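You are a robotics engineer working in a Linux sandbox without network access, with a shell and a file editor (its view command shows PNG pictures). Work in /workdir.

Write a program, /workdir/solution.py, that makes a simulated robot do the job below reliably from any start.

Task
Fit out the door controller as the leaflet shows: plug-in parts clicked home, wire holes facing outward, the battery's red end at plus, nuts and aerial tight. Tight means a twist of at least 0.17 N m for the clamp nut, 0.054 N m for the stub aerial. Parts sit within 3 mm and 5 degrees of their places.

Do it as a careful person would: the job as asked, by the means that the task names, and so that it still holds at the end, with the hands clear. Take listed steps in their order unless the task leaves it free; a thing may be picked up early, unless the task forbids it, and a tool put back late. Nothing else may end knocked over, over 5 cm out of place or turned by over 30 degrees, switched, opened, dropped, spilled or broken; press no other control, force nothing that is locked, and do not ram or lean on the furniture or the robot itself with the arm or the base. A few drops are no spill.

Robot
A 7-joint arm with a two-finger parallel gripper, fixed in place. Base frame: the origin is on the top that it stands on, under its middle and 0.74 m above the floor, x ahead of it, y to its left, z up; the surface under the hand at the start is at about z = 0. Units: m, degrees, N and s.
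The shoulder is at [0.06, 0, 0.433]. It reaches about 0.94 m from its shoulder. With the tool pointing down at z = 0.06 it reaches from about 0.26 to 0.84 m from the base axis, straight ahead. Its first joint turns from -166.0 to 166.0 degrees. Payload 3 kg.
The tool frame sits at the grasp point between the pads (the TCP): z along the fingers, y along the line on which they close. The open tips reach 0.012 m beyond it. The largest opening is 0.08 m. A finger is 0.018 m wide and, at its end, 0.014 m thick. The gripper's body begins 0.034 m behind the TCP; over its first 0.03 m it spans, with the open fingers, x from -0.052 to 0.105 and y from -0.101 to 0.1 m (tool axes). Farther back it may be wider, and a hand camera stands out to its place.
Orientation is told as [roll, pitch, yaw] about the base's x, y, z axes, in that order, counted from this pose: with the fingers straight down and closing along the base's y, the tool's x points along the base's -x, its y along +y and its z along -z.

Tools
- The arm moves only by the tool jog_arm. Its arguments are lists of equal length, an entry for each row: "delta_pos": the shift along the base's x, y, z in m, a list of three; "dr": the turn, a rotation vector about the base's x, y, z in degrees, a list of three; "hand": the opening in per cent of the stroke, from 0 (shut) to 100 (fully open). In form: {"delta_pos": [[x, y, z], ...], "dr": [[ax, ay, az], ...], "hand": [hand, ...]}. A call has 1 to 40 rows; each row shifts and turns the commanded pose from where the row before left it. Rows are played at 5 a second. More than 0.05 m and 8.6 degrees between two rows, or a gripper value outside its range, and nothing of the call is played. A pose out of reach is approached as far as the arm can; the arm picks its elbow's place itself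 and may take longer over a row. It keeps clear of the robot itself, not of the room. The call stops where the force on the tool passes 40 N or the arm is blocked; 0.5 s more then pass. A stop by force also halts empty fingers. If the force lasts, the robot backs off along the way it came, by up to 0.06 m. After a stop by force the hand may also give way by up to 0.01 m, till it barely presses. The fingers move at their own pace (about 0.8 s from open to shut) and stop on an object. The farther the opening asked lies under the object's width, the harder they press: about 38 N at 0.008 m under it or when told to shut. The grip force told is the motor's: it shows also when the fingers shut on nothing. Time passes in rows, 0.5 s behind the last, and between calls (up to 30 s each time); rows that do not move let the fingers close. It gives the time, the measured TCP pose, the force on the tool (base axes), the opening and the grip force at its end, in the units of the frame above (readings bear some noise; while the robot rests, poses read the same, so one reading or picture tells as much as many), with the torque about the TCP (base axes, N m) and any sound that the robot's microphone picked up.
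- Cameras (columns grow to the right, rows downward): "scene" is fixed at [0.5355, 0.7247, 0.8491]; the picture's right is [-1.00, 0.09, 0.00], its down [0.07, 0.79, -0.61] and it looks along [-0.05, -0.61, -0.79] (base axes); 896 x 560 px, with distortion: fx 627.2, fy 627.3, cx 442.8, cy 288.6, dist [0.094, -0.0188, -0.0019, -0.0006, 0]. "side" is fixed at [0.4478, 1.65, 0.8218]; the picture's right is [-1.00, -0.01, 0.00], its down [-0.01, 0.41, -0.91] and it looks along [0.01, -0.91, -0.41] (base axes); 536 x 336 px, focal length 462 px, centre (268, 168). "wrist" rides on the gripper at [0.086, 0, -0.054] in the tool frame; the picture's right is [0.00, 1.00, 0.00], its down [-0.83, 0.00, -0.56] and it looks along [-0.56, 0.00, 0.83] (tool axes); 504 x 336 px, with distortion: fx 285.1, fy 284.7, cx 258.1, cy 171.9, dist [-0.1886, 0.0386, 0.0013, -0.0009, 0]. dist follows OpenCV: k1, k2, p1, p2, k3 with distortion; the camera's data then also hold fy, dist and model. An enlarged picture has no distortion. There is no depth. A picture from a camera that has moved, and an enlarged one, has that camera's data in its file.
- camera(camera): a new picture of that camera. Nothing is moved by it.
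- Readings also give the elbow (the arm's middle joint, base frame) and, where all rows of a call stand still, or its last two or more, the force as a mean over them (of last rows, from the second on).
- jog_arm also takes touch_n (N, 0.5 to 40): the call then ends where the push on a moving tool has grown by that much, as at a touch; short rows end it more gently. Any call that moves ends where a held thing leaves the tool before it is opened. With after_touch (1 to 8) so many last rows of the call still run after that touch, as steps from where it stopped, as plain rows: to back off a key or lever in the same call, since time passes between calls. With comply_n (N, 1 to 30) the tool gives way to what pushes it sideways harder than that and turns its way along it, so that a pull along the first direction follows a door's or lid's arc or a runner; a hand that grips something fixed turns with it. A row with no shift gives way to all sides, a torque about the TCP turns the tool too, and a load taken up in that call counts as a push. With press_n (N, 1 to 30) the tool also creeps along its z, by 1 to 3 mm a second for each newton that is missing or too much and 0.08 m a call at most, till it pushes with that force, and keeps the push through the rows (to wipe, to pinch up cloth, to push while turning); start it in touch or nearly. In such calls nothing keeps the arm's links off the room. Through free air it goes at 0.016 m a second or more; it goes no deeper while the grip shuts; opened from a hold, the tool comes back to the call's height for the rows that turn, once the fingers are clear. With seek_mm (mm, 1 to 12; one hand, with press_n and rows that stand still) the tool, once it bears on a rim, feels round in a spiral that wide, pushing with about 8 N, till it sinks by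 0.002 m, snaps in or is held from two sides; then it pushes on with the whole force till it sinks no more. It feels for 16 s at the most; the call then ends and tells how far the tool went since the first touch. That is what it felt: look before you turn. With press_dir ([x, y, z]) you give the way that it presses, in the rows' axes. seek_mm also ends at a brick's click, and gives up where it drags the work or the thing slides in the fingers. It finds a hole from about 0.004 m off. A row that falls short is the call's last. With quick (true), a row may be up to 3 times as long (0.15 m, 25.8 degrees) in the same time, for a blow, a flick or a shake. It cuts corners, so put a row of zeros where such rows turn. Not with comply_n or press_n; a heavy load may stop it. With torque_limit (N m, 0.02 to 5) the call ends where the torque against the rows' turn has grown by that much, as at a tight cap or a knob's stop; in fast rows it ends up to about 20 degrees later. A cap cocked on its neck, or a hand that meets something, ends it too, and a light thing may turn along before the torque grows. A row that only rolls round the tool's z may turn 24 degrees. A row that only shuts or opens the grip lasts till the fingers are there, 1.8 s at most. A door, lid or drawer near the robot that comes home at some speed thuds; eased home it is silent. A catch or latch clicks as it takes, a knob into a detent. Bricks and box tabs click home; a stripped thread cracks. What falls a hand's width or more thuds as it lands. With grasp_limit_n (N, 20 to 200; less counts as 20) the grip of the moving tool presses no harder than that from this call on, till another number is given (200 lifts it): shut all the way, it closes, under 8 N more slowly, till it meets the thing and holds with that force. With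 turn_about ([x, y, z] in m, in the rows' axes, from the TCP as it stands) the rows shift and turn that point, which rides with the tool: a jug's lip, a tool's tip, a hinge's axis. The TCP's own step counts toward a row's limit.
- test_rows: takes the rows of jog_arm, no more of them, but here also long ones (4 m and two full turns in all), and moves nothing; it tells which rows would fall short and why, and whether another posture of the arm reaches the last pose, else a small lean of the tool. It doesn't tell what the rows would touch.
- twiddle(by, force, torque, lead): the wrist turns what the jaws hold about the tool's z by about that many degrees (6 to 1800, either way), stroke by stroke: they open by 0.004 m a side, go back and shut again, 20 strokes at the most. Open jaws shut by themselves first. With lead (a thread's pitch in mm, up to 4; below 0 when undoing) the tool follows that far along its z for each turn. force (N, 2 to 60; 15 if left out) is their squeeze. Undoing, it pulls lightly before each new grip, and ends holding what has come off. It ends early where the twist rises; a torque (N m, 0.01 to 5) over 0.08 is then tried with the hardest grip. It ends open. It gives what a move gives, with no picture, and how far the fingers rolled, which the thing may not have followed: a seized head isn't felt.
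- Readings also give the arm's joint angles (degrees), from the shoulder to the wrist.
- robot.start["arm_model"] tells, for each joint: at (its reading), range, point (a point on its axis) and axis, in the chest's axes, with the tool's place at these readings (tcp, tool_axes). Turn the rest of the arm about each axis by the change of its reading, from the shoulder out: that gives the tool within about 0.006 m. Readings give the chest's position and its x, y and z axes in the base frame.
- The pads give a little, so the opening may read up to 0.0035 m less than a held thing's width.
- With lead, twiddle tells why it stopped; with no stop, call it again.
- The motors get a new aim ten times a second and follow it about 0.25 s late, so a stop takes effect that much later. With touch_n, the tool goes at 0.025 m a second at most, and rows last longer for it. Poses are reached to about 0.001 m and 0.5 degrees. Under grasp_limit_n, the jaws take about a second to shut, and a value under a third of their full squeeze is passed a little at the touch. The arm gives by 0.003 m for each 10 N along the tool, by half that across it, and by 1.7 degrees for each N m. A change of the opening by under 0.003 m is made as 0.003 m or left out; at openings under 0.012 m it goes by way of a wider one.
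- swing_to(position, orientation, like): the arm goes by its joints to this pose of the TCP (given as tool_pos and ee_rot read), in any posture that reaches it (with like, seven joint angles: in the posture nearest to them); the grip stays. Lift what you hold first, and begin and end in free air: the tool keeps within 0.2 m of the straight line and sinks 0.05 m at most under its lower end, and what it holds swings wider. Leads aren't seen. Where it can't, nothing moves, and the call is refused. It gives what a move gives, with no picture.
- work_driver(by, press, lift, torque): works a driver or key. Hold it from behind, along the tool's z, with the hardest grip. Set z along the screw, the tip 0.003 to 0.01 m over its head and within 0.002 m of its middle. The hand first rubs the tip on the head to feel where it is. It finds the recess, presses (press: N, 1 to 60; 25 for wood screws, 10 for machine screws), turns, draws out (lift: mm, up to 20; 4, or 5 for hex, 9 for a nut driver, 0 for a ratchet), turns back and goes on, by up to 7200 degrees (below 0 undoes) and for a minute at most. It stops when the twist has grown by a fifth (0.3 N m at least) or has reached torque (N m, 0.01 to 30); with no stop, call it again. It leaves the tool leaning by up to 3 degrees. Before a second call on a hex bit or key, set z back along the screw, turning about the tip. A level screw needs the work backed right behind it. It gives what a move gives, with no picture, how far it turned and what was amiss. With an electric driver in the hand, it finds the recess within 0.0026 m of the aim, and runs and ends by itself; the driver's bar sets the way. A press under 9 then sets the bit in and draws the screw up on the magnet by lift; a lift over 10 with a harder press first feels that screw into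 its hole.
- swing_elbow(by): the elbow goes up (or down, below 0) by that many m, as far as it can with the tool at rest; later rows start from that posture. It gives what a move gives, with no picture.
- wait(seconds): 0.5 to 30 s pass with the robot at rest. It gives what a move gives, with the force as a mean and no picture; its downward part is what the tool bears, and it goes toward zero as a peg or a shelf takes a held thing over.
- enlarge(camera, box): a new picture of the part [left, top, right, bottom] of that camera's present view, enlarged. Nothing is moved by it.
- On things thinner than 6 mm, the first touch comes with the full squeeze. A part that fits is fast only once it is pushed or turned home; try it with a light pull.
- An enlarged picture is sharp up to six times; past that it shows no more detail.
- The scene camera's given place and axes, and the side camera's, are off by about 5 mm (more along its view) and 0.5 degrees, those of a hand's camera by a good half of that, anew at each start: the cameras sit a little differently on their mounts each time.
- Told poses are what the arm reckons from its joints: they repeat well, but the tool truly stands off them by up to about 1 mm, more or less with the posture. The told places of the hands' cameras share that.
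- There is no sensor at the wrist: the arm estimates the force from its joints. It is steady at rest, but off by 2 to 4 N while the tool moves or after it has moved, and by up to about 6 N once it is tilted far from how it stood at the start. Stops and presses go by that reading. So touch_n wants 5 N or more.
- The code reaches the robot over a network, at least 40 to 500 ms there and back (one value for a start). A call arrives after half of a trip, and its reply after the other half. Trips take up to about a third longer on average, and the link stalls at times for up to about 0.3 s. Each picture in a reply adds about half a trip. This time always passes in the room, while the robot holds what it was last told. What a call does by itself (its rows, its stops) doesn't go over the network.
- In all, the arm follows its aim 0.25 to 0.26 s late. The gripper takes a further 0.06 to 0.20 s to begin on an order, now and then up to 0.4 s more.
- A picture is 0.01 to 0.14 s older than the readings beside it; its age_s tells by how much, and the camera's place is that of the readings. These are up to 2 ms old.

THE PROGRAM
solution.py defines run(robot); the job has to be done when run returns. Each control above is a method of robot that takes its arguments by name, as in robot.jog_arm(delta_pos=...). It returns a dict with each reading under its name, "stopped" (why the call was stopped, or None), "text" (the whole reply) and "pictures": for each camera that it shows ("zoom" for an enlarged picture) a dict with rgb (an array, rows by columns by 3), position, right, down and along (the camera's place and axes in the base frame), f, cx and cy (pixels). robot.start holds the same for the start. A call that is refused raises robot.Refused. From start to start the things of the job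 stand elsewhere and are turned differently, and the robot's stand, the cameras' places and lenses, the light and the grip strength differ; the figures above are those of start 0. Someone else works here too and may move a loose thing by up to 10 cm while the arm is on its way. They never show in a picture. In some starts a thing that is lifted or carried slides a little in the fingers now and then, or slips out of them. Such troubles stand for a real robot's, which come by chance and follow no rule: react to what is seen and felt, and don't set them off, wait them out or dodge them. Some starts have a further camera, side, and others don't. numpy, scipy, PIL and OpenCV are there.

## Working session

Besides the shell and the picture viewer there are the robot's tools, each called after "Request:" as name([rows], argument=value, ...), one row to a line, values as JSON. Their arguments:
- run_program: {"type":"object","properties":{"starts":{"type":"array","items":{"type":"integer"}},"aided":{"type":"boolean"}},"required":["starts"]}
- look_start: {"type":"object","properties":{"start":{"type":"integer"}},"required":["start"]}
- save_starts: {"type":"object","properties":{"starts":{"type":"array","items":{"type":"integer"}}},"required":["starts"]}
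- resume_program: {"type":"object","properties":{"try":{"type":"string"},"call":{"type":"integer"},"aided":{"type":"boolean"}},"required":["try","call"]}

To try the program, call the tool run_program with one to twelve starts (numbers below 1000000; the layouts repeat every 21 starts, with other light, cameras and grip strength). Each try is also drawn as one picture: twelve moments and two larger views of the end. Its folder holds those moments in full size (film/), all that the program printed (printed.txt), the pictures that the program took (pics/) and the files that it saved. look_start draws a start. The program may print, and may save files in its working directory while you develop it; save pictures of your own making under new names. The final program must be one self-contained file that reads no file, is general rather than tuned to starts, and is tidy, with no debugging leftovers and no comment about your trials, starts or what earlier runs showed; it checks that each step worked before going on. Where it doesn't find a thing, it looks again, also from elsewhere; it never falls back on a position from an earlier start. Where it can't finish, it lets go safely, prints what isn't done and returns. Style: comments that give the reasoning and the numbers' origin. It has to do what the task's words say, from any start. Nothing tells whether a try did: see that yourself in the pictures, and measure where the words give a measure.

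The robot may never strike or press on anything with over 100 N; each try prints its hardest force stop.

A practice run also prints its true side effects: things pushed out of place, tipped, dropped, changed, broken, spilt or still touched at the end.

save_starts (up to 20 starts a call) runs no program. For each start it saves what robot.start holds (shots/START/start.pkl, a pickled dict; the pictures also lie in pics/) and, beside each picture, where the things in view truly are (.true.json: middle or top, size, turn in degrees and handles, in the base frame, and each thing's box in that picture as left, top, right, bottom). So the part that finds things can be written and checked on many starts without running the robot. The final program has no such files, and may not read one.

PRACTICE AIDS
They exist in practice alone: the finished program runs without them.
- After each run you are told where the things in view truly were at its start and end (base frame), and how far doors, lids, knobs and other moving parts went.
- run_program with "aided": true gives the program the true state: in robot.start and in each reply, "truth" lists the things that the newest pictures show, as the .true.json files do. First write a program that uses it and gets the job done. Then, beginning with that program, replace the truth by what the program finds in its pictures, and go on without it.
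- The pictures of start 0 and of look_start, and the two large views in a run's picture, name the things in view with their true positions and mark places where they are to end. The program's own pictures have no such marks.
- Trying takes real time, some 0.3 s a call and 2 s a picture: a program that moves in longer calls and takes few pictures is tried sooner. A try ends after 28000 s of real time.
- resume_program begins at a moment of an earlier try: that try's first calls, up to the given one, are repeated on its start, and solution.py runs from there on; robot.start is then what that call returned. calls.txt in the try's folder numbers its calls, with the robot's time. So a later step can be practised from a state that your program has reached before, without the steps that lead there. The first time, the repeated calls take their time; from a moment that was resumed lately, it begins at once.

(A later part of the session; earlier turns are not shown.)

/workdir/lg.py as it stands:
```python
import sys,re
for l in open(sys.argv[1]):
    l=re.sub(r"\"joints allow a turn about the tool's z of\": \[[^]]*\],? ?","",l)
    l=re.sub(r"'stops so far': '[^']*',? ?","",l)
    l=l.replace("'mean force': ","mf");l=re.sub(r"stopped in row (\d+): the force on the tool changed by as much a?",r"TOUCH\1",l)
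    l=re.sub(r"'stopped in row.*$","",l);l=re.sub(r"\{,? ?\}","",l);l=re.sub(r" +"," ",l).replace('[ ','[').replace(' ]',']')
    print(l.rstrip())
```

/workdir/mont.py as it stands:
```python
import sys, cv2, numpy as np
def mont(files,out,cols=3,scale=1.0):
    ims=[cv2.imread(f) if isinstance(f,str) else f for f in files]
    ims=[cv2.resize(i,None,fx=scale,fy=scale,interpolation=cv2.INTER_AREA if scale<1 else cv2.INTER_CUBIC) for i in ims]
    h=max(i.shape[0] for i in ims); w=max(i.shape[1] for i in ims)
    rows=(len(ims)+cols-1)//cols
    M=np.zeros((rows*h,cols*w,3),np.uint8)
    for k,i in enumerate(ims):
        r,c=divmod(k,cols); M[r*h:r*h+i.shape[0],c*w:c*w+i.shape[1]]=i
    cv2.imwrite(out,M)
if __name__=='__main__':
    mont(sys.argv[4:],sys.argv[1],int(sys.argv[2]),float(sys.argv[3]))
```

Request:
run_program(starts=[1,2,5,8,15,16,17,18], aided=true)

```text
start 1: the program ran to its end; ended at 4238 s after 2990 calls; force stops 3, the hardest at 44 N; side effects: none; picture: runs/014_start1/film.png
truly, at the start (base frame, m): standby battery middle [0.573, -0.212, 0.036], turned -45.0 degrees; battery clamp middle [0.8, -0.225, 0.013], turned -59.0 degrees; orange terminal plug middle [0.269, 0.141, 0.02], turned -45.0 degrees; green terminal plug middle [0.144, 0.314, 0.008], turned -77.0 degrees; blue terminal plug middle [0.224, 0.224, 0.016], turned -46.0 degrees; grey terminal plug middle [0.189, 0.085, 0.016], turned -97.0 degrees; lock relay middle [0.36, 0.233, 0.019], turned 125.0 degrees; lock relay middle [0.407, 0.197, 0.019], turned 48.0 degrees; purple plug-in fuse middle [0.172, 0.243, 0.012], turned -102.0 degrees; red plug-in fuse middle [0.297, 0.178, 0.011], turned 93.0 degrees; speech card middle [0.381, 0.155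, 0.024], turned -45.0 degrees; radio module middle [0.734, -0.263, 0.018], turned 110.0 degrees; clamp nut middle [0.673, -0.232, 0.016], turned -73.0 degrees; clamp nut middle [0.708, -0.332, 0.016], turned 83.0 degrees; stub aerial middle [0.728, -0.191, 0.041], turned -45.0 degrees; controller chassis middle [0.449, -0.046, 0.046], turned -45.0 degrees
truly, at the end (base frame, m): standby battery middle [0.514, -0.11, 0.04], turned -45.0 degrees; battery clamp middle [0.512, -0.11, 0.072], turned 135.0 degrees; orange terminal plug middle [0.323, 0.001, 0.032], turned -45.0 degrees; green terminal plug middle [0.352, -0.029, 0.032], turned -45.0 degrees; blue terminal plug middle [0.384, -0.061, 0.032], turned -45.0 degrees; grey terminal plug middle [0.419, -0.095, 0.032], turned -44.0 degrees; lock relay middle [0.363, 0.029, 0.036], turned -44.0 degrees; lock relay middle [0.396, -0.003, 0.037], turned -45.0 degrees; purple plug-in fuse middle [0.429, -0.038, 0.031], turned -45.0 degrees; red plug-in fuse middle [0.456, -0.065, 0.032], turned 136.0 degrees; speech card middle [0.41, 0.063, 0.036], turned 135.0 degrees; radio module middle [0.454, 0.02, 0.029], turned -45.0 degrees; clamp nut middle [0.488, -0.085, 0.081], turned -1.0 degrees; clamp nut middle [0.459, -0.28, 0.008], turned 1.0 degrees; stub aerial middle [0.498, -0.021, 0.058], turned -32.0 degrees; controller chassis middle [0.449, -0.046, 0.046], turned -45.0 degrees
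truly, parts that move: brown postal box back wall turns from 90 (shut) to 0 (open) degrees: -0 at the start, -0 to -0 on the way, -0 at the end
grey plug: the part is not where it was
grey plug: the part slipped out of the fingers
grey plug: the part slipped out of the fingers
blue plug: the part has slid too far between the pads
clamp nut: the part is not where it was
clamp nut: the part does not go in
clamp nut: the part has slid too far between the pads
clamp nut: the part does not go in
clamp nut: the part does not go in
clamp nut: the part does not go in
clamp nut: the part does not go in
clamp nut: the part does not go in
clamp nut: the part does not go in
clamp nut: the part has slid too far between the pads
clamp nut: the part does not go in
clamp nut: the part does not go in
clamp nut: the part does not go in
clamp nut: the part does not go in
clamp nut: the part has slid too far between the pads
clamp nut: the part does not go in
clamp nut: the part does not go in
clamp nut: the part does not go in
clamp nut: the part does not go in
clamp nut: the part has slid too far between the pads
clamp nut: the part slipped out of the fingers
clamp nut: the part is not where it was
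Not done: clamp nut

start 2: the program ran to its end; ended at 5245 s after 3813 calls; force stops 10, the hardest at 45 N; side effects: none; picture: runs/014_start2/film.png
truly, at the start (base frame, m): standby battery middle [0.145, -0.255, 0.036], turned -180.0 degrees; battery clamp middle [-0.029, -0.437, 0.013], turned 120.0 degrees; orange terminal plug middle [0.61, -0.29, 0.02], turned 180.0 degrees; green terminal plug middle [0.758, -0.203, 0.014], turned 78.0 degrees; blue terminal plug middle [0.691, -0.317, 0.016], turned -108.0 degrees; grey terminal plug middle [0.627, -0.249, 0.017], turned -7.0 degrees; lock relay middle [0.736, -0.268, 0.019], turned -36.0 degrees; lock relay middle [0.648, -0.327, 0.019], turned -177.0 degrees; purple plug-in fuse middle [0.545, -0.419, 0.011], turned -114.0 degrees; red plug-in fuse middle [0.839, -0.29, 0.003], turned -11.0 degrees; speech card middle [0.54, -0.379, 0.024], turned -180.0 degrees; radio module middle [0.095, -0.449, 0.015], turned -95.0 degrees; clamp nut middle [0.014, -0.272, 0.016], turned 148.0 degrees; stub aerial middle [0.05, -0.38, 0.041], turned -180.0 degrees; controller chassis middle [0.35, -0.285, 0.046], turned -180.0 degrees; controller kit board middle [0.35, -0.305, 0.009], turned -180.0 degrees
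truly, at the end (base frame, m): standby battery middle [0.259, -0.284, 0.039], turned -180.0 degrees; battery clamp middle [0.26, -0.285, 0.073], turned -179.0 degrees; orange terminal plug middle [0.473, -0.229, 0.032], turned -180.0 degrees; green terminal plug middle [0.431, -0.229, 0.032], turned -180.0 degrees; blue terminal plug middle [0.386, -0.229, 0.032], turned -180.0 degrees; grey terminal plug middle [0.337, -0.229, 0.032], turned -180.0 degrees; lock relay middle [0.464, -0.277, 0.036], turned 180.0 degrees; lock relay middle [0.418, -0.278, 0.036], turned -180.0 degrees; purple plug-in fuse middle [0.37, -0.277, 0.03], turned -180.0 degrees; red plug-in fuse middle [0.332, -0.277, 0.03], turned 0.0 degrees; speech card middle [0.571, -0.129, 0.003], turned 0.0 degrees; radio module middle [0.393, -0.335, 0.029], turned 0.0 degrees; clamp nut middle [0.061, -0.399, 0.016], turned 144.0 degrees; clamp nut middle [0.295, -0.285, 0.081], turned -151.0 degrees; stub aerial middle [0.333, -0.337, 0.058], turned 1.0 degrees; yellow duster middle [-0.071, -0.566, 0.02], its own corners [[-0.028, -0.652, 0.001], [-0.116, -0.613, 0.001], [-0.101, -0.618, 0.003], [0.019, -0.51, 0.001]], 22% lying open
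red fuse: there is no way to take the part
red fuse: the part is not where it was
radio module: the part is not where it was
speech card: the part does not go in
clamp nut: the part does not go in
clamp nut: the part does not go in
clamp nut: the part has slid too far between the pads
clamp nut: the part does not go in
clamp nut: the part has slid too far between the pads
clamp nut: the part has slid too far between the pads
clamp nut: the part has slid too far between the pads
clamp nut: the part does not go in
clamp nut: the part does not go in
clamp nut: the part has slid too far between the pads
clamp nut: the part has slid too far between the pads
clamp nut: the part does not go in
clamp nut: the part has slid too far between the pads
clamp nut: the part does not go in
clamp nut: the part does not go in
clamp nut: the part has slid too far between the pads
clamp nut: the part does not go in
clamp nut: the part does not go in
clamp nut: the fingers met something above the part
clamp nut: the part has slid too far between the pads
clamp nut: the part does not go in
clamp nut: the part has slid too far between the pads
clamp nut: the part has slid too far between the pads
clamp nut: the fingers met something above the part
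clamp nut: the part does not go in
clamp nut: the part does not go in
clamp nut: the part does not go in
clamp nut: the part has slid too far between the pads
clamp nut: the part has slid too far between the pads
clamp nut: the part does not go in
clamp nut: the part has slid too far between the pads
clamp nut: the fingers met something above the part
Not done: speech card, clamp nut

start 5: the program ran to its end; ended at 5009 s after 3283 calls; force stops 4, the hardest at 53 N; side effects: none; picture: runs/014_start5/film.png
truly, at the start (base frame, m): standby battery middle [0.255, 0.145, 0.036], turned -90.0 degrees; battery clamp middle [0.22, 0.035, 0.013], turned -90.0 degrees; orange terminal plug middle [0.314, 0.611, 0.016], turned -129.0 degrees; green terminal plug middle [0.256, 0.757, 0.013], turned 46.0 degrees; blue terminal plug middle [0.305, 0.655, 0.016], turned -103.0 degrees; grey terminal plug middle [0.191, 0.622, 0.016], turned 101.0 degrees; lock relay middle [0.182, 0.726, 0.019], turned 153.0 degrees; lock relay middle [0.345, 0.719, 0.019], turned 136.0 degrees; purple plug-in fuse middle [0.387, 0.667, 0.011], turned 89.0 degrees; red plug-in fuse middle [0.303, 0.736, 0.011], turned 101.0 degrees; speech card middle [0.379, 0.54, 0.024], turned -90.0 degrees; radio module middle [0.419, 0.126, 0.018], turned -58.0 degrees; clamp nut middle [0.274, 0.068, 0.016], turned 7.0 degrees; clamp nut middle [0.27, -0.012, 0.016], turned -165.0 degrees; stub aerial middle [0.38, 0.05, 0.041], turned -90.0 degrees; controller chassis middle [0.285, 0.35, 0.046], turned -90.0 degrees
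truly, at the end (base frame, m): standby battery middle [0.286, 0.259, 0.04], turned -90.0 degrees; battery clamp middle [0.285, 0.26, 0.072], turned -91.0 degrees; orange terminal plug middle [0.23, 0.472, 0.032], turned -90.0 degrees; green terminal plug middle [0.23, 0.431, 0.032], turned -90.0 degrees; blue terminal plug middle [0.23, 0.385, 0.032], turned -90.0 degrees; grey terminal plug middle [0.23, 0.336, 0.032], turned -90.0 degrees; lock relay middle [0.278, 0.418, 0.036], turned -90.0 degrees; lock relay middle [0.278, 0.464, 0.036], turned -90.0 degrees; purple plug-in fuse middle [0.278, 0.37, 0.03], turned 90.0 degrees; red plug-in fuse middle [0.278, 0.332, 0.031], turned 90.0 degrees; speech card middle [0.336, 0.455, 0.036], turned 90.0 degrees; radio module middle [0.336, 0.393, 0.029], turned 90.0 degrees; clamp nut middle [0.286, 0.295, 0.081], turned -91.0 degrees; clamp nut middle [0.106, 0.41, 0.008], turned -160.0 degrees; stub aerial middle [0.338, 0.333, 0.058], turned 96.0 degrees; controller chassis middle [0.286, 0.35, 0.046], turned -90.0 degrees
blue plug: the part is not where it was
blue plug: the part is not where it was
blue plug: the part is not where it was
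blue plug: the part is not where it was
blue plug: the part is not where it was
blue plug: the part is not where it was
green plug: the part is not where it was
orange plug: the part is not where it was
speech card: the part is not where it was
clamp nut: the part is not where it was
clamp nut: the part has slid too far between the pads
clamp nut: the part does not go in
clamp nut: the part has slid too far between the pads
clamp nut: the part has slid too far between the pads
clamp nut: the part does not go in
clamp nut: the part has slid too far between the pads
clamp nut: the part has slid too far between the pads
clamp nut: the part does not go in
clamp nut: the part has slid too far between the pads
clamp nut: the part does not go in
clamp nut: the part has slid too far between the pads
clamp nut: the part has slid too far between the pads
clamp nut: the part has slid too far between the pads
clamp nut: the part does not go in
clamp nut: the part does not go in
clamp nut: the part has slid too far between the pads
clamp nut: the part is not where it was
clamp nut: the part does not go in
clamp nut: the part does not go in
clamp nut: the part does not go in
clamp nut: the part does not go in
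clamp nut: the part has slid too far between the pads
clamp nut: the part has slid too far between the pads
clamp nut: the part has slid too far between the pads
clamp nut: the part has slid too far between the pads
clamp nut: the part has slid too far between the pads
Not done: clamp nut

start 8: the program ran to its end; ended at 4148 s after 3039 calls; force stops 3, the hardest at 42 N; side effects: none; picture: runs/014_start8/film.png
truly, at the start (base frame, m): standby battery middle [0.195, -0.205, 0.036], turned 180.0 degrees; battery clamp middle [0.001, -0.305, 0.013], turned -47.0 degrees; orange terminal plug middle [0.7, -0.245, 0.016], turned 176.0 degrees; green terminal plug middle [0.78, -0.175, 0.016], turned 106.0 degrees; blue terminal plug middle [0.809, -0.274, 0.014], turned 70.0 degrees; grey terminal plug middle [0.66, -0.18, 0.02], turned 180.0 degrees; lock relay middle [0.704, -0.168, 0.019], turned 96.0 degrees; lock relay middle [0.556, -0.365, 0.019], turned 73.0 degrees; purple plug-in fuse middle [0.679, -0.333, 0.019], turned 76.0 degrees; red plug-in fuse middle [0.77, -0.134, 0.011], turned -62.0 degrees; speech card middle [0.59, -0.329, 0.024], turned 180.0 degrees; radio module middle [0.254, -0.025, 0.01], turned 137.0 degrees; clamp nut middle [0.11, -0.24, 0.016], turned 180.0 degrees; clamp nut middle [-0.012, -0.191, 0.011], turned -71.0 degrees; stub aerial middle [0.1, -0.33, 0.041], turned 180.0 degrees; controller chassis middle [0.4, -0.235, 0.046], turned 180.0 degrees
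truly, at the end (base frame, m): standby battery middle [0.31, -0.234, 0.04], turned 180.0 degrees; battery clamp middle [0.31, -0.235, 0.072], turned 0.0 degrees; orange terminal plug middle [0.522, -0.179, 0.032], turned 180.0 degrees; green terminal plug middle [0.481, -0.179, 0.032], turned -180.0 degrees; blue terminal plug middle [0.435, -0.179, 0.032], turned 178.0 degrees; grey terminal plug middle [0.386, -0.179, 0.032], turned -180.0 degrees; lock relay middle [0.514, -0.227, 0.036], turned -180.0 degrees; lock relay middle [0.468, -0.226, 0.036], turned 0.0 degrees; purple plug-in fuse middle [0.42, -0.227, 0.032], turned -180.0 degrees; red plug-in fuse middle [0.382, -0.227, 0.03], turned 0.0 degrees; speech card middle [0.505, -0.285, 0.036], turned 0.0 degrees; radio module middle [0.443, -0.285, 0.029], turned 180.0 degrees; clamp nut middle [0.47, -0.056, 0.008], turned -39.0 degrees; clamp nut middle [0.345, -0.235, 0.081], turned -28.0 degrees; stub aerial middle [0.383, -0.287, 0.058], turned -1.0 degrees; controller chassis middle [0.4, -0.235, 0.046], turned 180.0 degrees
orange plug: the part is not where it was
speech card: the part is not where it was
clamp nut: the part has slid too far between the pads
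clamp nut: the part does not go in
clamp nut: the part has slid too far between the pads
clamp nut: the part has slid too far between the pads
clamp nut: the part does not go in
clamp nut: the part has slid too far between the pads
clamp nut: the part has slid too far between the pads
clamp nut: the part has slid too far between the pads
clamp nut: the part does not go in
clamp nut: the part has slid too far between the pads
clamp nut: the part has slid too far between the pads
clamp nut: the part has slid too far between the pads
clamp nut: the part has slid too far between the pads
clamp nut: the part does not go in
clamp nut: the part has slid too far between the pads
clamp nut: the part has slid too far between the pads
clamp nut: the part has slid too far between the pads
clamp nut: the part has slid too far between the pads
clamp nut: the part has slid too far between the pads
clamp nut: the part does not go in
clamp nut: the part has slid too far between the pads
clamp nut: the part has slid too far between the pads
clamp nut: the part does not go in
clamp nut: the part has slid too far between the pads
clamp nut: the part does not go in
clamp nut: the part has slid too far between the pads
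clamp nut: the part has slid too far between the pads
clamp nut: the part does not go in
clamp nut: the part has slid too far between the pads
clamp nut: the part has slid too far between the pads
clamp nut: the part has slid too far between the pads
Not done: clamp nut

start 15: the program ran to its end; ended at 6239 s after 3843 calls; force stops 1, the hardest at 40 N; side effects: none; picture: runs/014_start15/film.png
truly, at the start (base frame, m): standby battery middle [0.195, -0.255, 0.036], turned 180.0 degrees; battery clamp middle [0.089, -0.474, 0.01], turned -102.0 degrees; orange terminal plug middle [0.656, -0.331, 0.016], turned -61.0 degrees; green terminal plug middle [0.827, -0.287, 0.008], turned 180.0 degrees; blue terminal plug middle [0.73, -0.307, 0.018], turned -9.0 degrees; grey terminal plug middle [0.714, -0.188, 0.016], turned -140.0 degrees; lock relay middle [0.82, -0.17, 0.014], turned -26.0 degrees; lock relay middle [0.625, -0.571, 0.011], turned 87.0 degrees; purple plug-in fuse middle [0.776, -0.235, 0.011], turned -106.0 degrees; red plug-in fuse middle [0.668, -0.117, 0.003], turned -32.0 degrees; speech card middle [0.59, -0.379, 0.024], turned 180.0 degrees; radio module middle [0.32, -0.423, 0.018], turned -178.0 degrees; clamp nut middle [0.101, -0.316, 0.016], turned -129.0 degrees; clamp nut middle [0.079, -0.261, 0.016], turned -7.0 degrees; stub aerial middle [0.1, -0.38, 0.041], turned 180.0 degrees; controller chassis middle [0.4, -0.285, 0.046], turned 180.0 degrees
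truly, at the end (base frame, m): standby battery middle [0.309, -0.285, 0.04], turned 180.0 degrees; battery clamp middle [0.31, -0.285, 0.073], turned 1.0 degrees; orange terminal plug middle [0.522, -0.229, 0.032], turned 180.0 degrees; green terminal plug middle [0.481, -0.229, 0.032], turned -180.0 degrees; blue terminal plug middle [0.436, -0.229, 0.032], turned 180.0 degrees; grey terminal plug middle [0.387, -0.229, 0.032], turned 180.0 degrees; lock relay middle [0.468, -0.277, 0.036], turned 0.0 degrees; lock relay middle [0.625, -0.571, 0.011], turned 87.0 degrees; purple plug-in fuse middle [0.42, -0.277, 0.031], turned 0.0 degrees; red plug-in fuse middle [0.382, -0.277, 0.03], turned 0.0 degrees; speech card middle [0.505, -0.335, 0.036], turned -180.0 degrees; radio module middle [0.442, -0.335, 0.029], turned 0.0 degrees; clamp nut middle [0.123, -0.401, 0.016], turned 159.0 degrees; clamp nut middle [0.345, -0.285, 0.081], turned 167.0 degrees; stub aerial middle [0.382, -0.337, 0.058], turned 91.0 degrees; yellow duster middle [-0.022, -0.567, 0.021], its own corners [[0.023, -0.652, 0.001], [-0.066, -0.613, 0.001], [-0.053, -0.618, 0.003], [0.072, -0.513, 0.001]], 22% lying open
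s no way to take the part
relay: there is no way to take the part
relay: there is no way to take the part
relay: there is no way to take the part
relay: there is no way to take the part
relay: there is no way to take the part
relay: there is no way to take the part
relay: there is no way to take the part
relay: there is no way to take the part
relay: there is no way to take the part
relay: there is no way to take the part
relay: there is no way to take the part
relay: the part has slid too far between the pads
clamp nut: the part does not go in
clamp nut: the part does not go in
clamp nut: the part has slid too far between the pads
clamp nut: the part does not go in
clamp nut: the part has slid too far between the pads
clamp nut: the part slipped out of the fingers
clamp nut: the part does not go in
clamp nut: the part does not go in
clamp nut: the part does not go in
clamp nut: the part does not go in
clamp nut: the part does not go in
clamp nut: the part does not go in
clamp nut: the part does not go in
clamp nut: the part does not go in
clamp nut: the part does not go in
clamp nut: the part has slid too far between the pads
stub aerial: the part has slid too far between the pads
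relay: there is no way to take the part
relay: there is no way to take the part
relay: there is no way to take the part
relay: there is no way to take the part
relay: there is no way to take the part
relay: there is no way to take the part
relay: there is no way to take the part
relay: there is no way to take the part
relay: there is no way to take the part
relay: there is no way to take the part
relay: there is no way to take the part
relay: there is no way to take the part
relay: there is no way to take the part
relay: there is no way to take the part
relay: there is no way to take the part
relay: there is no way to take the part
clamp nut: the part does not go in
clamp nut: the fingers met something above the part
clamp nut: the part has slid too far between the pads
clamp nut: the part does not go in
clamp nut: the part does not go in
clamp nut: the part has slid too far between the pads
clamp nut: the part does not go in
clamp nut: the part does not go in
clamp nut: the part does not go in
clamp nut: the part does not go in
clamp nut: the part does not go in
clamp nut: the part does not go in
clamp nut: the part does not go in
clamp nut: the fingers met something above the part
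clamp nut: the part does not go in
clamp nut: the part does not go in
Not done: relay, clamp nut

start 16: the program ran to its end; ended at 5330 s after 3713 calls; force stops 4, the hardest at 40 N; side effects: none; picture: runs/014_start16/film.png
truly, at the start (base frame, m): standby battery middle [0.255, -0.155, 0.036], turned -90.0 degrees; battery clamp middle [0.39, -0.336, 0.013], turned 133.0 degrees; orange terminal plug middle [0.311, 0.302, 0.016], turned 71.0 degrees; green terminal plug middle [0.262, 0.39, 0.016], turned -149.0 degrees; blue terminal plug middle [0.315, 0.429, 0.016], turned 142.0 degrees; grey terminal plug middle [0.111, 0.294, 0.008], turned -1.0 degrees; lock relay middle [0.401, 0.439, 0.019], turned 9.0 degrees; lock relay middle [0.152, 0.457, 0.011], turned 4.0 degrees; purple plug-in fuse middle [0.431, 0.28, 0.011], turned -70.0 degrees; red plug-in fuse middle [0.26, 0.495, 0.003], turned 36.0 degrees; speech card middle [0.379, 0.24, 0.024], turned -90.0 degrees; radio module middle [0.415, -0.086, 0.018], turned -48.0 degrees; clamp nut middle [0.23, -0.28, 0.016], turned -121.0 degrees; clamp nut middle [0.279, -0.317, 0.016], turned 70.0 degrees; stub aerial middle [0.38, -0.25, 0.041], turned -90.0 degrees
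truly, at the end (base frame, m): standby battery middle [0.286, -0.04, 0.04], turned -90.0 degrees; battery clamp middle [0.286, -0.04, 0.072], turned -90.0 degrees; orange terminal plug middle [0.229, 0.173, 0.032], turned -90.0 degrees; green terminal plug middle [0.229, 0.131, 0.032], turned -90.0 degrees; blue terminal plug middle [0.229, 0.086, 0.032], turned -91.0 degrees; grey terminal plug middle [0.026, 0.411, 0.008], turned 30.0 degrees; lock relay middle [0.277, 0.164, 0.036], turned -89.0 degrees; lock relay middle [0.277, 0.118, 0.036], turned -90.0 degrees; purple plug-in fuse middle [0.277, 0.07, 0.03], turned -90.0 degrees; red plug-in fuse middle [0.277, 0.032, 0.03], turned -91.0 degrees; speech card middle [0.335, 0.155, 0.036], turned 90.0 degrees; radio module middle [0.335, 0.093, 0.029], turned -91.0 degrees; clamp nut middle [0.395, -0.24, 0.016], turned 37.0 degrees; clamp nut middle [0.285, -0.005, 0.081], turned 23.0 degrees; stub aerial middle [0.337, 0.033, 0.058], turned 34.0 degrees; yellow duster middle [0.567, -0.372, 0.021], its own corners [[0.652, -0.328, 0.001], [0.613, -0.416, 0.001], [0.617, -0.401, 0.003], [0.511, -0.282, 0.001]], 22% lying open
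grey plug: the part is not where it was
grey plug: the part is not where it was
grey plug: the part is not where it was
grey plug: the part is not where it was
grey plug: the part is not where it was
grey plug: the part is not where it was
grey plug: the part is not where it was
grey plug: the part is not where it was
grey plug: the part is not where it was
grey plug: the part is not where it was
orange plug: the part is not where it was
radio module: the part is not where it was
clamp nut: the part does not go in
clamp nut: the part does not go in
clamp nut: the part has slid too far between the pads
clamp nut: the part has slid too far between the pads
clamp nut: the part does not go in
clamp nut: the part has slid too far between the pads
clamp nut: the part does not go in
clamp nut: the part has slid too far between the pads
clamp nut: the part does not go in
clamp nut: the part has slid too far between the pads
clamp nut: the part does not go in
clamp nut: the part has slid too far between the pads
clamp nut: the part has slid too far between the pads
clamp nut: the part does not go in
clamp nut: the part does not go in
clamp nut: the part does not go in
grey plug: the part is not where it was
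grey plug: the part is not where it was
grey plug: the part is not where it was
grey plug: the part is not where it was
grey plug: the part is not where it was
grey plug: the part is not where it was
grey plug: the part is not where it was
grey plug: the part is not where it was
grey plug: the part is not where it was
grey plug: the part is not where it was
grey plug: the part is not where it was
clamp nut: the part does not go in
clamp nut: the part does not go in
clamp nut: the part does not go in
clamp nut: the fingers met something above the part
clamp nut: the fingers met something above the part
clamp nut: the fingers met something above the part
clamp nut: the fingers met something above the part
clamp nut: the part does not go in
clamp nut: the part does not go in
clamp nut: the part does not go in
clamp nut: the part does not go in
clamp nut: the part has slid too far between the pads
clamp nut: the part has slid too far between the pads
clamp nut: the part has slid too far between the pads
clamp nut: the part has slid too far between the pads
clamp nut: the part does not go in
Not done: grey plug, clamp nut

start 17: the program ran to its end; ended at 5327 s after 3357 calls; force stops 13, the hardest at 51 N; side effects: none; picture: runs/014_start17/film.png
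truly, at the start (base frame, m): standby battery middle [0.195, -0.255, 0.036], turned -180.0 degrees; battery clamp middle [-0.027, -0.349, 0.01], turned -33.0 degrees; orange terminal plug middle [0.684, -0.306, 0.016], turned -80.0 degrees; green terminal plug middle [0.721, -0.25, 0.017], turned -94.0 degrees; blue terminal plug middle [0.773, -0.319, 0.016], turned -180.0 degrees; grey terminal plug middle [0.654, -0.186, 0.016], turned -114.0 degrees; lock relay middle [0.497, -0.426, 0.019], turned 157.0 degrees; lock relay middle [0.649, -0.346, 0.019], turned -105.0 degrees; purple plug-in fuse middle [0.584, -0.425, 0.011], turned 34.0 degrees; red plug-in fuse middle [0.749, -0.348, 0.011], turned -44.0 degrees; speech card middle [0.59, -0.379, 0.024], turned -180.0 degrees; radio module middle [0.025, -0.424, 0.018], turned -122.0 degrees; clamp nut middle [0.11, -0.29, 0.016], turned -180.0 degrees; clamp nut middle [0.081, -0.24, 0.016], turned -171.0 degrees; stub aerial middle [0.1, -0.38, 0.041], turned -180.0 degrees; controller chassis middle [0.4, -0.285, 0.046], turned -180.0 degrees
truly, at the end (base frame, m): standby battery middle [0.31, -0.285, 0.04], turned 180.0 degrees; battery clamp middle [0.311, -0.285, 0.072], turned -180.0 degrees; orange terminal plug middle [0.523, -0.23, 0.032], turned 180.0 degrees; green terminal plug middle [0.482, -0.23, 0.032], turned 180.0 degrees; blue terminal plug middle [0.436, -0.23, 0.032], turned 180.0 degrees; grey terminal plug middle [0.387, -0.229, 0.032], turned 180.0 degrees; lock relay middle [0.515, -0.278, 0.036], turned -179.0 degrees; lock relay middle [0.469, -0.278, 0.036], turned 0.0 degrees; purple plug-in fuse middle [0.421, -0.278, 0.03], turned 0.0 degrees; red plug-in fuse middle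 [0.383, -0.277, 0.03], turned 0.0 degrees; speech card middle [0.505, -0.1, 0.003], turned 30.0 degrees; radio module middle [0.443, -0.336, 0.029], turned 0.0 degrees; clamp nut middle [0.346, -0.285, 0.081], turned 52.0 degrees; clamp nut middle [0.134, -0.404, 0.016], turned 47.0 degrees; stub aerial middle [0.383, -0.337, 0.058], turned -117.0 degrees; yellow duster middle [-0.022, -0.567, 0.021], its own corners [[0.022, -0.652, 0.001], [-0.066, -0.613, 0.001], [-0.051, -0.617, 0.003], [0.068, -0.511, 0.001]], 22% lying open
purple fuse: the part has slid too far between the pads
grey plug: the part is not where it was
grey plug: the part is not where it was
grey plug: the part is not where it was
grey plug: the part is not where it was
grey plug: the part is not where it was
grey plug: the part is not where it was
grey plug: the part slipped out of the fingers
blue plug: the part is not where it was
green plug: the part is not where it was
green plug: the part is not where it was
orange plug: the part is not where it was
orange plug: the part is not where it was
radio module: the part is not where it was
speech card: the part does not go in
speech card: there is no way to take the part
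clamp nut: the part does not go in
clamp nut: the part has slid too far between the pads
clamp nut: the part does not go in
clamp nut: the part does not go in
clamp nut: the part has slid too far between the pads
clamp nut: stopped on the way: out of reach
clamp nut: the part is not where it was
clamp nut: the part is not where it was
clamp nut: the part is not where it was
clamp nut: the part is not where it was
clamp nut: the part is not where it was
clamp nut: the part is not where it was
clamp nut: the part is not where it was
clamp nut: the part slipped out of the fingers
clamp nut: the part slipped out of the fingers
clamp nut: the part does not go in
clamp nut: the part does not go in
Not done: speech card, clamp nut

start 18: the program ran to its end; ended at 5035 s after 4038 calls; force stops 0; side effects: none; picture: runs/014_start18/film.png
truly, at the start (base frame, m): standby battery middle [0.255, -0.455, 0.036], turned -90.0 degrees; battery clamp middle [0.22, -0.565, 0.013], turned -90.0 degrees; orange terminal plug middle [0.336, -0.003, 0.016], turned -127.0 degrees; green terminal plug middle [0.255, 0.154, 0.015], turned 131.0 degrees; blue terminal plug middle [0.395, 0.193, 0.008], turned 118.0 degrees; grey terminal plug middle [0.219, 0.048, 0.016], turned 31.0 degrees; lock relay middle [0.34, 0.148, 0.019], turned -49.0 degrees; lock relay middle [0.316, 0.231, 0.011], turned 18.0 degrees; purple plug-in fuse middle [0.31, 0.034, 0.011], turned 8.0 degrees; red plug-in fuse middle [0.417, -0.168, 0.011], turned 44.0 degrees; speech card middle [0.379, -0.06, 0.024], turned -90.0 degrees; radio module middle [0.438, -0.612, 0.018], turned -71.0 degrees; clamp nut middle [0.29, -0.54, 0.016], turned -90.0 degrees; clamp nut middle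 [0.32, -0.648, 0.016], turned -41.0 degrees; stub aerial middle [0.38, -0.55, 0.041], turned -90.0 degrees; controller chassis middle [0.285, -0.25, 0.046], turned -90.0 degrees
truly, at the end (base frame, m): standby battery middle [0.285, -0.342, 0.039], turned -90.0 degrees; battery clamp middle [0.286, -0.34, 0.074], turned 92.0 degrees; orange terminal plug middle [0.229, -0.128, 0.032], turned -90.0 degrees; green terminal plug middle [0.229, -0.17, 0.032], turned -90.0 degrees; blue terminal plug middle [0.229, -0.215, 0.032], turned -90.0 degrees; grey terminal plug middle [0.229, -0.264, 0.032], turned -90.0 degrees; lock relay middle [0.277, -0.183, 0.036], turned -90.0 degrees; lock relay middle [0.277, -0.137, 0.036], turned 90.0 degrees; purple plug-in fuse middle [0.277, -0.231, 0.03], turned 90.0 degrees; red plug-in fuse middle [0.277, -0.269, 0.03], turned 89.0 degrees; speech card middle [0.335, -0.146, 0.036], turned 90.0 degrees; radio module middle [0.335, -0.208, 0.029], turned 90.0 degrees; clamp nut middle [0.276, -0.505, 0.016], turned 16.0 degrees; clamp nut middle [0.286, -0.306, 0.08], turned 124.0 degrees; stub aerial middle [0.337, -0.268, 0.058], turned -131.0 degrees; controller kit board middle [0.305, -0.25, 0.009], turned -90.0 degrees
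grey plug: the part is not where it was
blue plug: the part has slid too far between the pads
green plug: the part slipped out of the fingers
green plug: the part is not where it was
orange plug: the part is not where it was
relay: the part slipped out of the fingers
battery clamp: there is no way to take the part
clamp nut: the part does not go in
clamp nut: the part does not go in
clamp nut: the part does not go in
clamp nut: the part does not go in
clamp nut: the part has slid too far between the pads
clamp nut: the part does not go in
clamp nut: the part does not go in
clamp nut: the part has slid too far between the pads
clamp nut: the part does not go in
clamp nut: the part does not go in
clamp nut: the part does not go in
clamp nut: the part does not go in
clamp nut: the part does not go in
clamp nut: the part does not go in
clamp nut: the part does not go in
clamp nut: the part does not go in
clamp nut: the part does not go in
clamp nut: the part does not go in
clamp nut: the part does not go in
clamp nut: the part does not go in
clamp nut: the part has slid too far between the pads
clamp nut: the part does not go in
clamp nut: the part does not go in
clamp nut: the part does not go in
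clamp nut: the part does not go in
clamp nut: the part does not go in
clamp nut: the part does not go in
clamp nut: the part does not go in
clamp nut: the part does not go in
clamp nut: the part does not go in
clamp nut: the part does not go in
clamp nut: the part does not go in
Not done: clamp nut
```

```bash
cd /workdir
python3 lg.py runs/014_start8/out.txt | awk '/FITTED battery cpu/{f=1} f' | grep -v "fit d\|low_route" | head -120 | cut -c1-200
```

```text
640 923 FITTED battery cpu 157 real 2407
640 923 PLAN battery clamp up [0. 0. 1.] width 20.0 28 at [0. 0. 15.1] lean 0 (0, 'SEAT') 1.8
644 932 look_again d162 [-0.3 -0.9 -0.7 -0. -0.2 0.]
644 932 shares [0.94 0.48]
646 936 jog {'touch_n': 7} [0. 0. -41.8] z 22.9 F [-0.4, 0.0, 1.5] o 28.1
647 936 look_again d163 [0. 0.1 -0.1 0.2 -0.2 0.]
647 936 shares [0.88 0.42]
650 940 jog {'touch_n': 32} [0. 0. 46.1] z 68.8 F [1.2, -0.2, -1.1] o 19.2
656 947 CHECK True [0.83 0.86]
658 950 jog {'touch_n': 8} [0. 0. -16.4] z 107.1 F [-0.1, -0.5, 1.4] o 19.2
659 950 CHECK True [0.82 0.84]
661 950 line_up d168 [0.2 -0.5 -1.1 -0.1 -0.2 0.1]
661 950 LINEUP shift [0.1 -0.4 -1.]
662 952 jog {'touch_n': 10} [0. -0.4 0.] z 107.2 F [-0.1, -0.4, 1.4] o 19.2
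663 956 jog {'touch_n': 10} [0. 0. -33.] z 79.2 F [-0.3, 0.1, -0.1] o 19.2 TOUCH20
663 956 PUSH 10 left 0.8 clicked True
663 956 ENTERED at [0. 0. 0.] off [0.4 -0.5 0.8]
665 960 jog {'touch_n': 32} [0. 0. 55.] z 134.0 F [0.4, -1.3, -0.5] o 24.1
669 965 interpret d169 battery clamp 2 score 234 lead 999 [0.81 -0.05] [309.9 -235.9 67.9] up [0.01 0. 1.] 0.5
669 965 find_again battery clamp True
669 965 off_seat 0.5 -0.3 0.3
669 965 FITTED battery clamp cpu 162 real 2498
669 965 PLAN none clamp nut 2.0
669 965 PLAN clamp nut up [0.21 0.97 0.1] width 16.0 32 at [2.6 12. 8.9] lean 0 SNATCH 4.9
673 977 look_again d170 [0.1 0.3 0.2 -0.1 1. 1.2]
673 977 shares [0.8 0.59]
675 982 jog {'touch_n': 7} [0. 0. -61.2] z 21.2 F [0.4, 0.1, 1.5] o 32.2
676 982 look_again d171 [-0. 0.1 0.2 -0.1 0.7 0.5]
676 982 shares [0.81 0.16]
678 986 jog {'touch_n': 32} [0. 0. 60.8] z 81.4 F [-0.1, -0.4, -0.6] o 15.5
683 994 jog {'touch_n': 6} [0. 0. -44.] z 31.3 F [0.6, 1.0, 1.6] o 15.5
684 997 jog {'touch_n': 5} [0. 0. -16.] z 21.3 F [0.8, 1.1, 2.1] o 15.5 TOUCH9
685 998 jog {'touch_n': 5} [0. 0. -5.3] z 21.2 F [0.4, 0.9, 1.4] o 15.5 TOUCH3
688 1002 jog {'touch_n': 32} [0. 0. 20.3] z 42.2 F [0.0, 1.1, 0.0] o 24.4
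689 1004 jog {'touch_n': 32} [0. 0. 21.8] z 64.0 F [-0.9, 1.2, 0.4] o 24.4
693 1007 interpret d172 clamp nut 2 score 306 lead 116 [0.78 0.76] [-118. -368.9 10.3] up [0.15 0.98 0.12] 1.1
693 1007 PLAN clamp nut up [0.15 0.98 0.12] width 23.2 31 at [0. 7.3 18.2] lean -33 (50, 'stage [471. -55.] up [0. 0. 1.]') 1.6
697 1019 look_again d173 [-1.4 -1.3 -0.2 0.1 -0. -0.]
697 1019 shares [0.86 0.75]
699 1022 jog {'touch_n': 7} [0. 0. -48.2] z 18.8 F [-0.2, -0.2, 0.5] o 31.4
700 1022 look_again d174 [0.6 1.1 -0.7 0.4 -0.2 0.5]
700 1022 shares [0.78 -0.07]
703 1027 jog {'touch_n': 32} [0. 0. 54.9] z 73.6 F [-1.2, -0.8, -1.6] o 21.8
711 1037 CHECK True [0.86 0.85]
713 1041 jog {'touch_n': 6} [0. 0. -49.2] z 22.8 F [0.5, 1.8, -0.1] o 21.8
714 1042 jog {'touch_n': 5} [0. 0. -6.] z 19.8 F [0.4, 1.5, 0.7] o 21.8 TOUCH4
715 1044 jog {'touch_n': 5} [0. 0. -3.1] z 19.7 F [0.8, 1.7, -0.1] o 21.8 TOUCH2
718 1047 jog {'touch_n': 32} [0. 0. 23.3] z 43.4 F [-0.2, 0.8, -1.7] o 30.7
719 1049 jog {'touch_n': 32} [0. 0. 23.2] z 66.4 F [0.1, 1.4, -1.1] o 30.7
723 1053 interpret d178 clamp nut 2 score 251 lead 72 [0.56 0.6] [470.1 -56.6 7.8] up [0. 0. 1.] 1.1
723 1053 PLAN clamp nut up [0. 0. 1.] width 23.2 31 at [0. 0. 16.2] lean 0 (0, 'SEAT') 7.6
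727 1067 look_again d179 [-0.5 1.8 -0.4 -0.1 -0. 1.4]
727 1067 shares [0.82 0.55]
729 1071 jog {'touch_n': 7} [0. 0. -47.7] z 15.6 F [0.0, 0.1, 1.2] o 30.7
730 1071 look_again d180 [0.4 -0.2 -0.6 -0.3 -0.2 1.5]
730 1071 shares [0.84 0.01]
733 1075 jog {'touch_n': 32} [0. 0. 53.] z 68.9 F [0.7, 0.2, -0.1] o 21.8
739 1083 CHECK True [0.86 0.88]
741 1085 jog {'touch_n': 8} [0. 0. -15.9] z 107.9 F [-0.4, -0.9, 0.0] o 21.8
742 1085 CHECK True [0.85 0.87]
744 1085 line_up d185 [0.7 0. -0.8 -0.3 -0.6 0.]
744 1085 LINEUP shift [0.2 0.3 -0.4]
745 1087 jog {'touch_n': 10} [0. 0.3 0.] z 107.8 F [-0.2, -0.5, -0.2] o 21.8
746 1090 jog {'touch_n': 6} [0. 0. -21.2] z 96.0 F [-0.6, -0.8, 1.0] o 21.8 TOUCH10
746 1090 PUSH 6 left 6.5 clicked True
746 1090 ENTERED at [0. 0. 0.] off [-0.1 -0.8 6.5]
747 1130 twi {'by': 720, 'force': 20, 'torque': 0.26, 'lead': 1.0} [0.] z 93.9 F [0.2, 0.3, 0.9] o 35.2 {'fingers rolled': 720.0, 'strokes': 5}
748 1131 jog {'touch_n': 10} [0.9 0.7 0.1] z 94.6 F [0.3, -0.2, 0.4] o 35.2
749 1181 twi {'by': 720, 'force': 20, 'torque': 0.26, 'lead': 1.0} [0.] z 92.5 F [-0.5, -0.7, -0.2] o 35.2 {'fingers rolled': 720.0, 'strokes': 6}
750 1182 jog {'touch_n': 10} [0.7 0.1 -0.5] z 92.7 F [-0.9, -0.3, -0.1] o 35.2
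751 1233 twi {'by': 720, 'force': 20, 'torque': 0.26, 'lead': 1.0} [0.] z 90.5 F [0.4, 0.7, 0.8] o 35.2 {'fingers rolled': 720.0, 'strokes': 6}
752 1234 jog {'touch_n': 10} [0.8 -0.4 -0.5] z 90.3 F [0.2, 0.9, 1.0] o 35.2
753 1262 twi {'by': 720, 'force': 20, 'torque': 0.26, 'lead': 1.0} [0.] z 88.9 F [0.0, 0.1, 0.4] o 34.8 the twist at the wrist rose to the torque asked for {'fingers rolled': 203.0, 'strokes': 4}
754 1262 jog {'touch_n': 10} [1. 0.3 0.6] z 90.0 F [-0.3, 0.3, -0.1] o 35.2
754 1262 SCREWED True
756 1265 jog {'touch_n': 32} [0. 0. 29.] z 118.0 F [0.2, -0.3, -0.9] o 35.2
760 1270 interpret d186 clamp nut 2 score 349 lead 999 [0.83 0.76] [344.3 -235.2 80.2] up [0.01 -0. 1.] 0.5
760 1270 find_again clamp nut True
760 1270 off_seat 1.0 -0.7 0.3
760 1270 FITTED clamp nut cpu 187 real 3420
760 1270 PLAN clamp nut up [0. -0. 1.] width 23.2 31 at [0. 0. 14.8] lean 0 (0, 'SEAT') 6.6
764 1283 look_again d187 [-1.1 -1.3 -0.3 -0.2 -0. -0.7]
764 1283 shares [0.89 0.64]
766 1286 jog {'touch_n': 7} [0. 0. -41.2] z 22.2 F [-0.3, 0.9, 1.4] o 31.1
767 1286 look_again d188 [-0. 0.5 -0.8 0. -0. 0.3]
767 1286 shares [0.85 0.11]
770 1291 jog {'touch_n': 32} [0. 0. 45.5] z 67.5 F [-1.0, 0.0, -1.1] o 21.8
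778 1301 CHECK True [0.87 0.87]
780 1303 jog {'touch_n': 8} [0. 0. -16.] z 107.0 F [0.2, 1.0, 0.5] o 21.8
781 1303 CHECK True [0.86 0.86]
783 1303 line_up d193 [1. 0.8 -1.1 -0.3 -0.2 0.]
783 1303 LINEUP shift [0.9 1.1 -1.2]
784 1305 jog {'touch_n': 10} [0.8 1.2 0.] z 107.0 F [-0.1, 0.5, -0.1] o 21.8
785 1307 jog {'touch_n': 6} [0. 0. -22.] z 98.2 F [0.1, 0.2, 0.7] o 21.8 TOUCH7
785 1307 PUSH 6 left 10.9 clicked True
786 1308 jog {'touch_n': 30} [0. 0. 3.] z 101.2 F [0.0, 0.2, -0.9] o 21.8
787 1308 CHECK True [0.82 0.88]
788 1309 jog {'touch_n': 10} [-1.5 0. 0.] z 101.1 F [0.1, -0.2, -0.7] o 21.8
789 1311 jog {'touch_n': 6} [0. 0. -16.7] z 96.0 F [-0.5, 0.3, 1.0] o 21.8 TOUCH6
789 1311 PUSH 6 left 8.7 clicked True
790 1312 jog {'touch_n': 30} [0. 0. 4.3] z 100.5 F [-0.4, 0.4, -1.6] o 21.8
791 1312 CHECK True [0.77 0.89] moved [-0.2 0.1 0.1 0.3 1.5 0.]
792 1313 jog {'touch_n': 10} [2.6 -0.1 0.] z 100.3 F [-1.2, 0.3, -1.0] o 21.8
793 1315 jog {'touch_n': 6} [0. 0. -15.7] z 98.1 F [-0.8, 0.1, -0.5] o 21.8 TOUCH3
793 1315 PUSH 6 left 10.7 clicked True
794 1315 jog {'touch_n': 30} [0. 0. 3.] z 101.4 F [-0.8, 0.0, -1.4] o 21.8
795 1315 CHECK True [0.78 0.89]
796 1317 jog {'touch_n': 10} [-1.5 1.3 0.] z 101.4 F [-0.3, 0.3, -1.0] o 21.8
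797 1318 jog {'touch_n': 6} [0. 0. -16.5] z 97.0 F [-1.4, 0.2, -0.1] o 21.8 TOUCH5
797 1318 PUSH 6 left 9.6 clicked True
798 1319 jog {'touch_n': 30} [0. 0. 3.4] z 100.4 F [-1.4, 0.1, -1.6] o 21.8
799 1319 CHECK True [0.76 0.88]
800 1320 jog {'touch_n': 10} [-0. -2.6 0.] z 100.1 F [-1.1, 0.4, -0.5] o 21.8
801 1322 jog {'touch_n': 6} [0. 0. -15.8] z 97.3 F [-0.8, -0.2, -1.2] o 22.2 TOUCH3
801 1322 PUSH 6 left 9.9 clicked True
802 1322 jog {'touch_n': 30} [0. 0. 3.1] z 101.2 F [-0.4, -0.3, -2.3] o 22.2
803 1322 CHECK True [0.67 0.82] moved [0. 0. -0.3 -0.2 3.7 0.1]
803 1322 TROUBLE in enter the part has slid too far between the pads
803 1322 TROUBLE in seat the part has slid too far between the pads
804 1324 jog {'touch_n': 32} [0. 0. 21.7] z 122.2 F [0.3, 0.4, -2.2] o 22.2Traceback (most recent call last):
  File "/workdir/lg.py", line 7, in <module>
    print(l.rstrip())
    ~~~~~^^^^^^^^^^^^
BrokenPipeError: [Errno 32] Broken pipe
```

```bash
cd /workdir && for n in 1 2 5 8 15 16 17 18; do echo == $n; python3 lg.py runs/014_start$n/out.txt | awk '/FITTED battery clamp/{f=1} f' | grep "PUSH 6\|LINEUP\|FITTED" | awk '/LINEUP/{printf "| "} /PUSH/{printf "%s ",$6} /FITTED/{printf "F "}' | cut -c1-420; echo; done; python3 -c "
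from mont import mont
import glob
mont([glob.glob('runs/014_start8/d%d_*jpg'%x)[0] for x in (185,193)],'v/m1.png',1)"
```

```text
== 1
F | 6.7 F | 9.8 8.5 10.8 9.2 8.5 10.9 10.5 8.4 8.3 10.7 9.3 8.4 10.6 10.3 | 8.8 8.4 | 8.6 8.6 10.9 10.9 8.9 11.0 10.9 8.9 8.3 10.1 10.8 8.7 10.7 10.6 | 8.6 8.8 8.7 8.5 10.7 11.2 10.6 8.5 8.7 8.2 8.4 10.5 10.5 10.5 | 8.5 9.4 10.6 8.4 10.8 10.9 10.7 8.6 9.4 8.1 8.4 8.7 10.4 10.5 | 8.4 9.4 8.0 8.6 8.5 10.6 10.4 8.6 8.5 10.7 8.5 8.6 10.7 10.6 | 8.6 9.0 9.2 9.6 8.5 10.5 10.4 8.2 10.6 8.2 9.4 8.6 10.4 10.0 | 9.0 8.6 9.8 9.

== 2
F | 10.3 6.4 F | 12.6 12.6 12.8 13.1 12.3 12.4 12.5 12.4 12.5 12.7 12.6 12.2 12.3 12.6 | 12.4 12.3 12.7 12.8 12.5 12.3 12.5 12.6 12.2 12.5 12.7 12.3 11.9 12.6 | 13.9 13.3 13.6 13.5 13.6 13.1 13.4 13.4 13.4 13.4 13.7 | 13.0 13.0 12.8 12.7 13.0 12.9 12.3 12.7 12.9 13.1 12.9 13.0 13.0 12.4 | 12.4 12.5 12.2 11.9 12.2 12.1 11.5 11.8 11.9 | 12.0 12.4 | 13.7 13.1 13.7 13.4 13.5 12.7 13.2 13.1 12.7 | 13.3 13.4 13.6 13.5 13.4

== 5
F | 5.7 F | 9.2 9.0 11.2 9.3 11.2 11.2 11.3 9.1 8.7 | 8.8 8.6 10.5 9.3 8.8 10.5 10.6 8.6 8.3 10.4 10.7 8.8 10.7 10.4 | 10.1 8.8 11.0 10.8 9.2 8.9 10.7 | 10.8 8.7 10.7 8.9 | 8.0 8.1 10.3 8.2 10.2 10.2 10.1 8.0 8.1 10.2 7.9 9.5 10.2 10.0 | 8.6 9.1 | 8.6 9.6 8.9 8.9 10.5 10.8 10.5 8.5 8.8 | 9.4 9.3 9.6 9.9 9.1 11.2 11.0 9.4 9.2 9.1 9.8 8.8 11.0 10.9 | 9.0 8.8 11.2 9.6 8.9 11.1 | 8.7 8.7 10.3 9.5 8.9 10.7 10.5 8.6 10.6 8

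== 8
F | 6.5 F | 10.9 8.7 10.7 9.6 9.9 | 9.1 8.6 10.6 8.7 8.5 10.7 10.8 8.7 8.6 10.7 10.6 8.6 10.8 10.8 | 9.1 8.5 | 8.8 10.6 8.8 9.7 9.8 10.7 10.9 8.4 10.3 9.2 8.3 | 8.6 8.8 10.4 9.2 8.5 10.5 10.4 8.2 8.4 9.2 8.1 9.1 10.2 10.2 | 11.1 8.9 10.8 10.8 10.7 11.0 10.3 | 8.4 10.6 8.7 8.7 8.3 10.3 10.8 8.9 8.5 | 7.8 7.7 | 8.2 10.1 8.0 7.7 10.2 10.2 10.2 8.3 10.4 8.1 9.1 10.3 10.2 9.9 | 11.2 8.7 10.8 11.0 | 8.1 8.6 10.7 8.6 9.4 10

== 15
F | 6.4 F | 13.2 13.2 12.9 12.9 12.9 13.1 13.1 12.9 12.8 13.0 12.8 13.1 12.9 13.1 | 12.1 12.0 11.9 12.1 12.0 12.0 11.8 12.2 11.8 11.9 11.9 11.5 11.7 11.5 | 12.0 | 12.5 12.2 12.6 12.2 12.8 12.2 12.7 12.3 12.5 12.7 12.2 12.6 12.4 12.7 | 12.1 12.4 11.9 12.2 12.0 12.3 | 12.6 12.6 12.6 12.6 12.4 12.6 12.5 12.6 12.3 12.6 12.7 12.3 12.5 12.5 | 12.0 11.8 12.0 12.0 11.5 11.4 11.9 11.7 11.5 11.8 11.6 11.4 11.1 11.7 | 11.6 11.5

== 16
F | 9.1 10.1 6.2 F | 8.6 10.3 8.6 8.7 8.5 10.4 10.1 8.5 8.5 8.7 9.1 8.5 10.2 10.4 | 9.4 9.3 9.4 9.1 9.3 10.9 10.7 9.3 10.5 9.1 10.3 8.8 10.6 10.2 | 9.4 9.9 11.0 9.7 9.7 10.7 10.7 9.6 9.4 9.5 9.5 9.5 10.8 10.5 | 9.5 9.2 10.3 | 9.2 9.0 10.6 10.1 9.1 10.5 10.5 9.0 8.9 9.4 8.8 8.9 10.2 10.0 | 8.7 8.9 10.4 8.5 10.3 | 9.5 10.9 9.5 9.5 10.8 10.9 9.7 10.3 10.8 9.5 9.4 10.9 10.7 10.9 | 9.8 10.2 9.6 10.0 9.7 10.8 11.0 9.1 10.2

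== 17
F | 5.7 F | 8.3 8.7 10.6 8.2 8.6 10.4 10.5 8.3 8.3 10.5 8.4 8.3 10.4 10.3 | 9.5 9.4 11.0 9.3 10.8 9.0 | 8.7 8.4 10.6 8.9 10.3 10.5 10.2 8.3 10.3 8.3 8.2 8.3 10.2 10.1 | 9.5 9.4 11.3 9.8 11.1 11.3 11.0 9.0 11.1 9.0 8.9 10.9 11.0 10.6 | 11.0 8.9 10.8 10.6 8.2 | 7.5 | 1.9 F | 9.3 9.4 11.0 10.8 9.1 10.7 10.9 9.4 9.2 10.9 9.3 9.0 10.7 10.7 | 9.4 9.3 10.9 9.4 11.0 10.4 10.5 9.0 8.5 9.8 9.2 9.0 10.5 10.1 

== 18
F | 6.8 F | 16.2 16.1 16.2 16.0 16.3 16.1 16.2 16.0 16.0 16.2 16.0 16.1 16.0 16.0 | 17.2 16.8 16.9 16.7 16.7 16.5 16.7 16.7 16.6 16.5 16.7 16.7 16.4 16.8 | 17.0 16.9 16.6 16.4 16.7 16.4 16.7 16.7 16.8 16.7 16.8 16.6 16.6 16.9 | 16.7 16.6 16.1 16.3 16.5 16.2 15.5 15.9 16.2 15.9 15.9 16.0 16.2 15.2 | 16.6 16.6 16.2 16.1 16.3 16.6 15.9 16.3 16.3 15.7 16.1 16.2 16.4 15.4 | 16.3 16.7 16.3 16.4 16.2 16.7 15.5 16.5 16.4 16.
```

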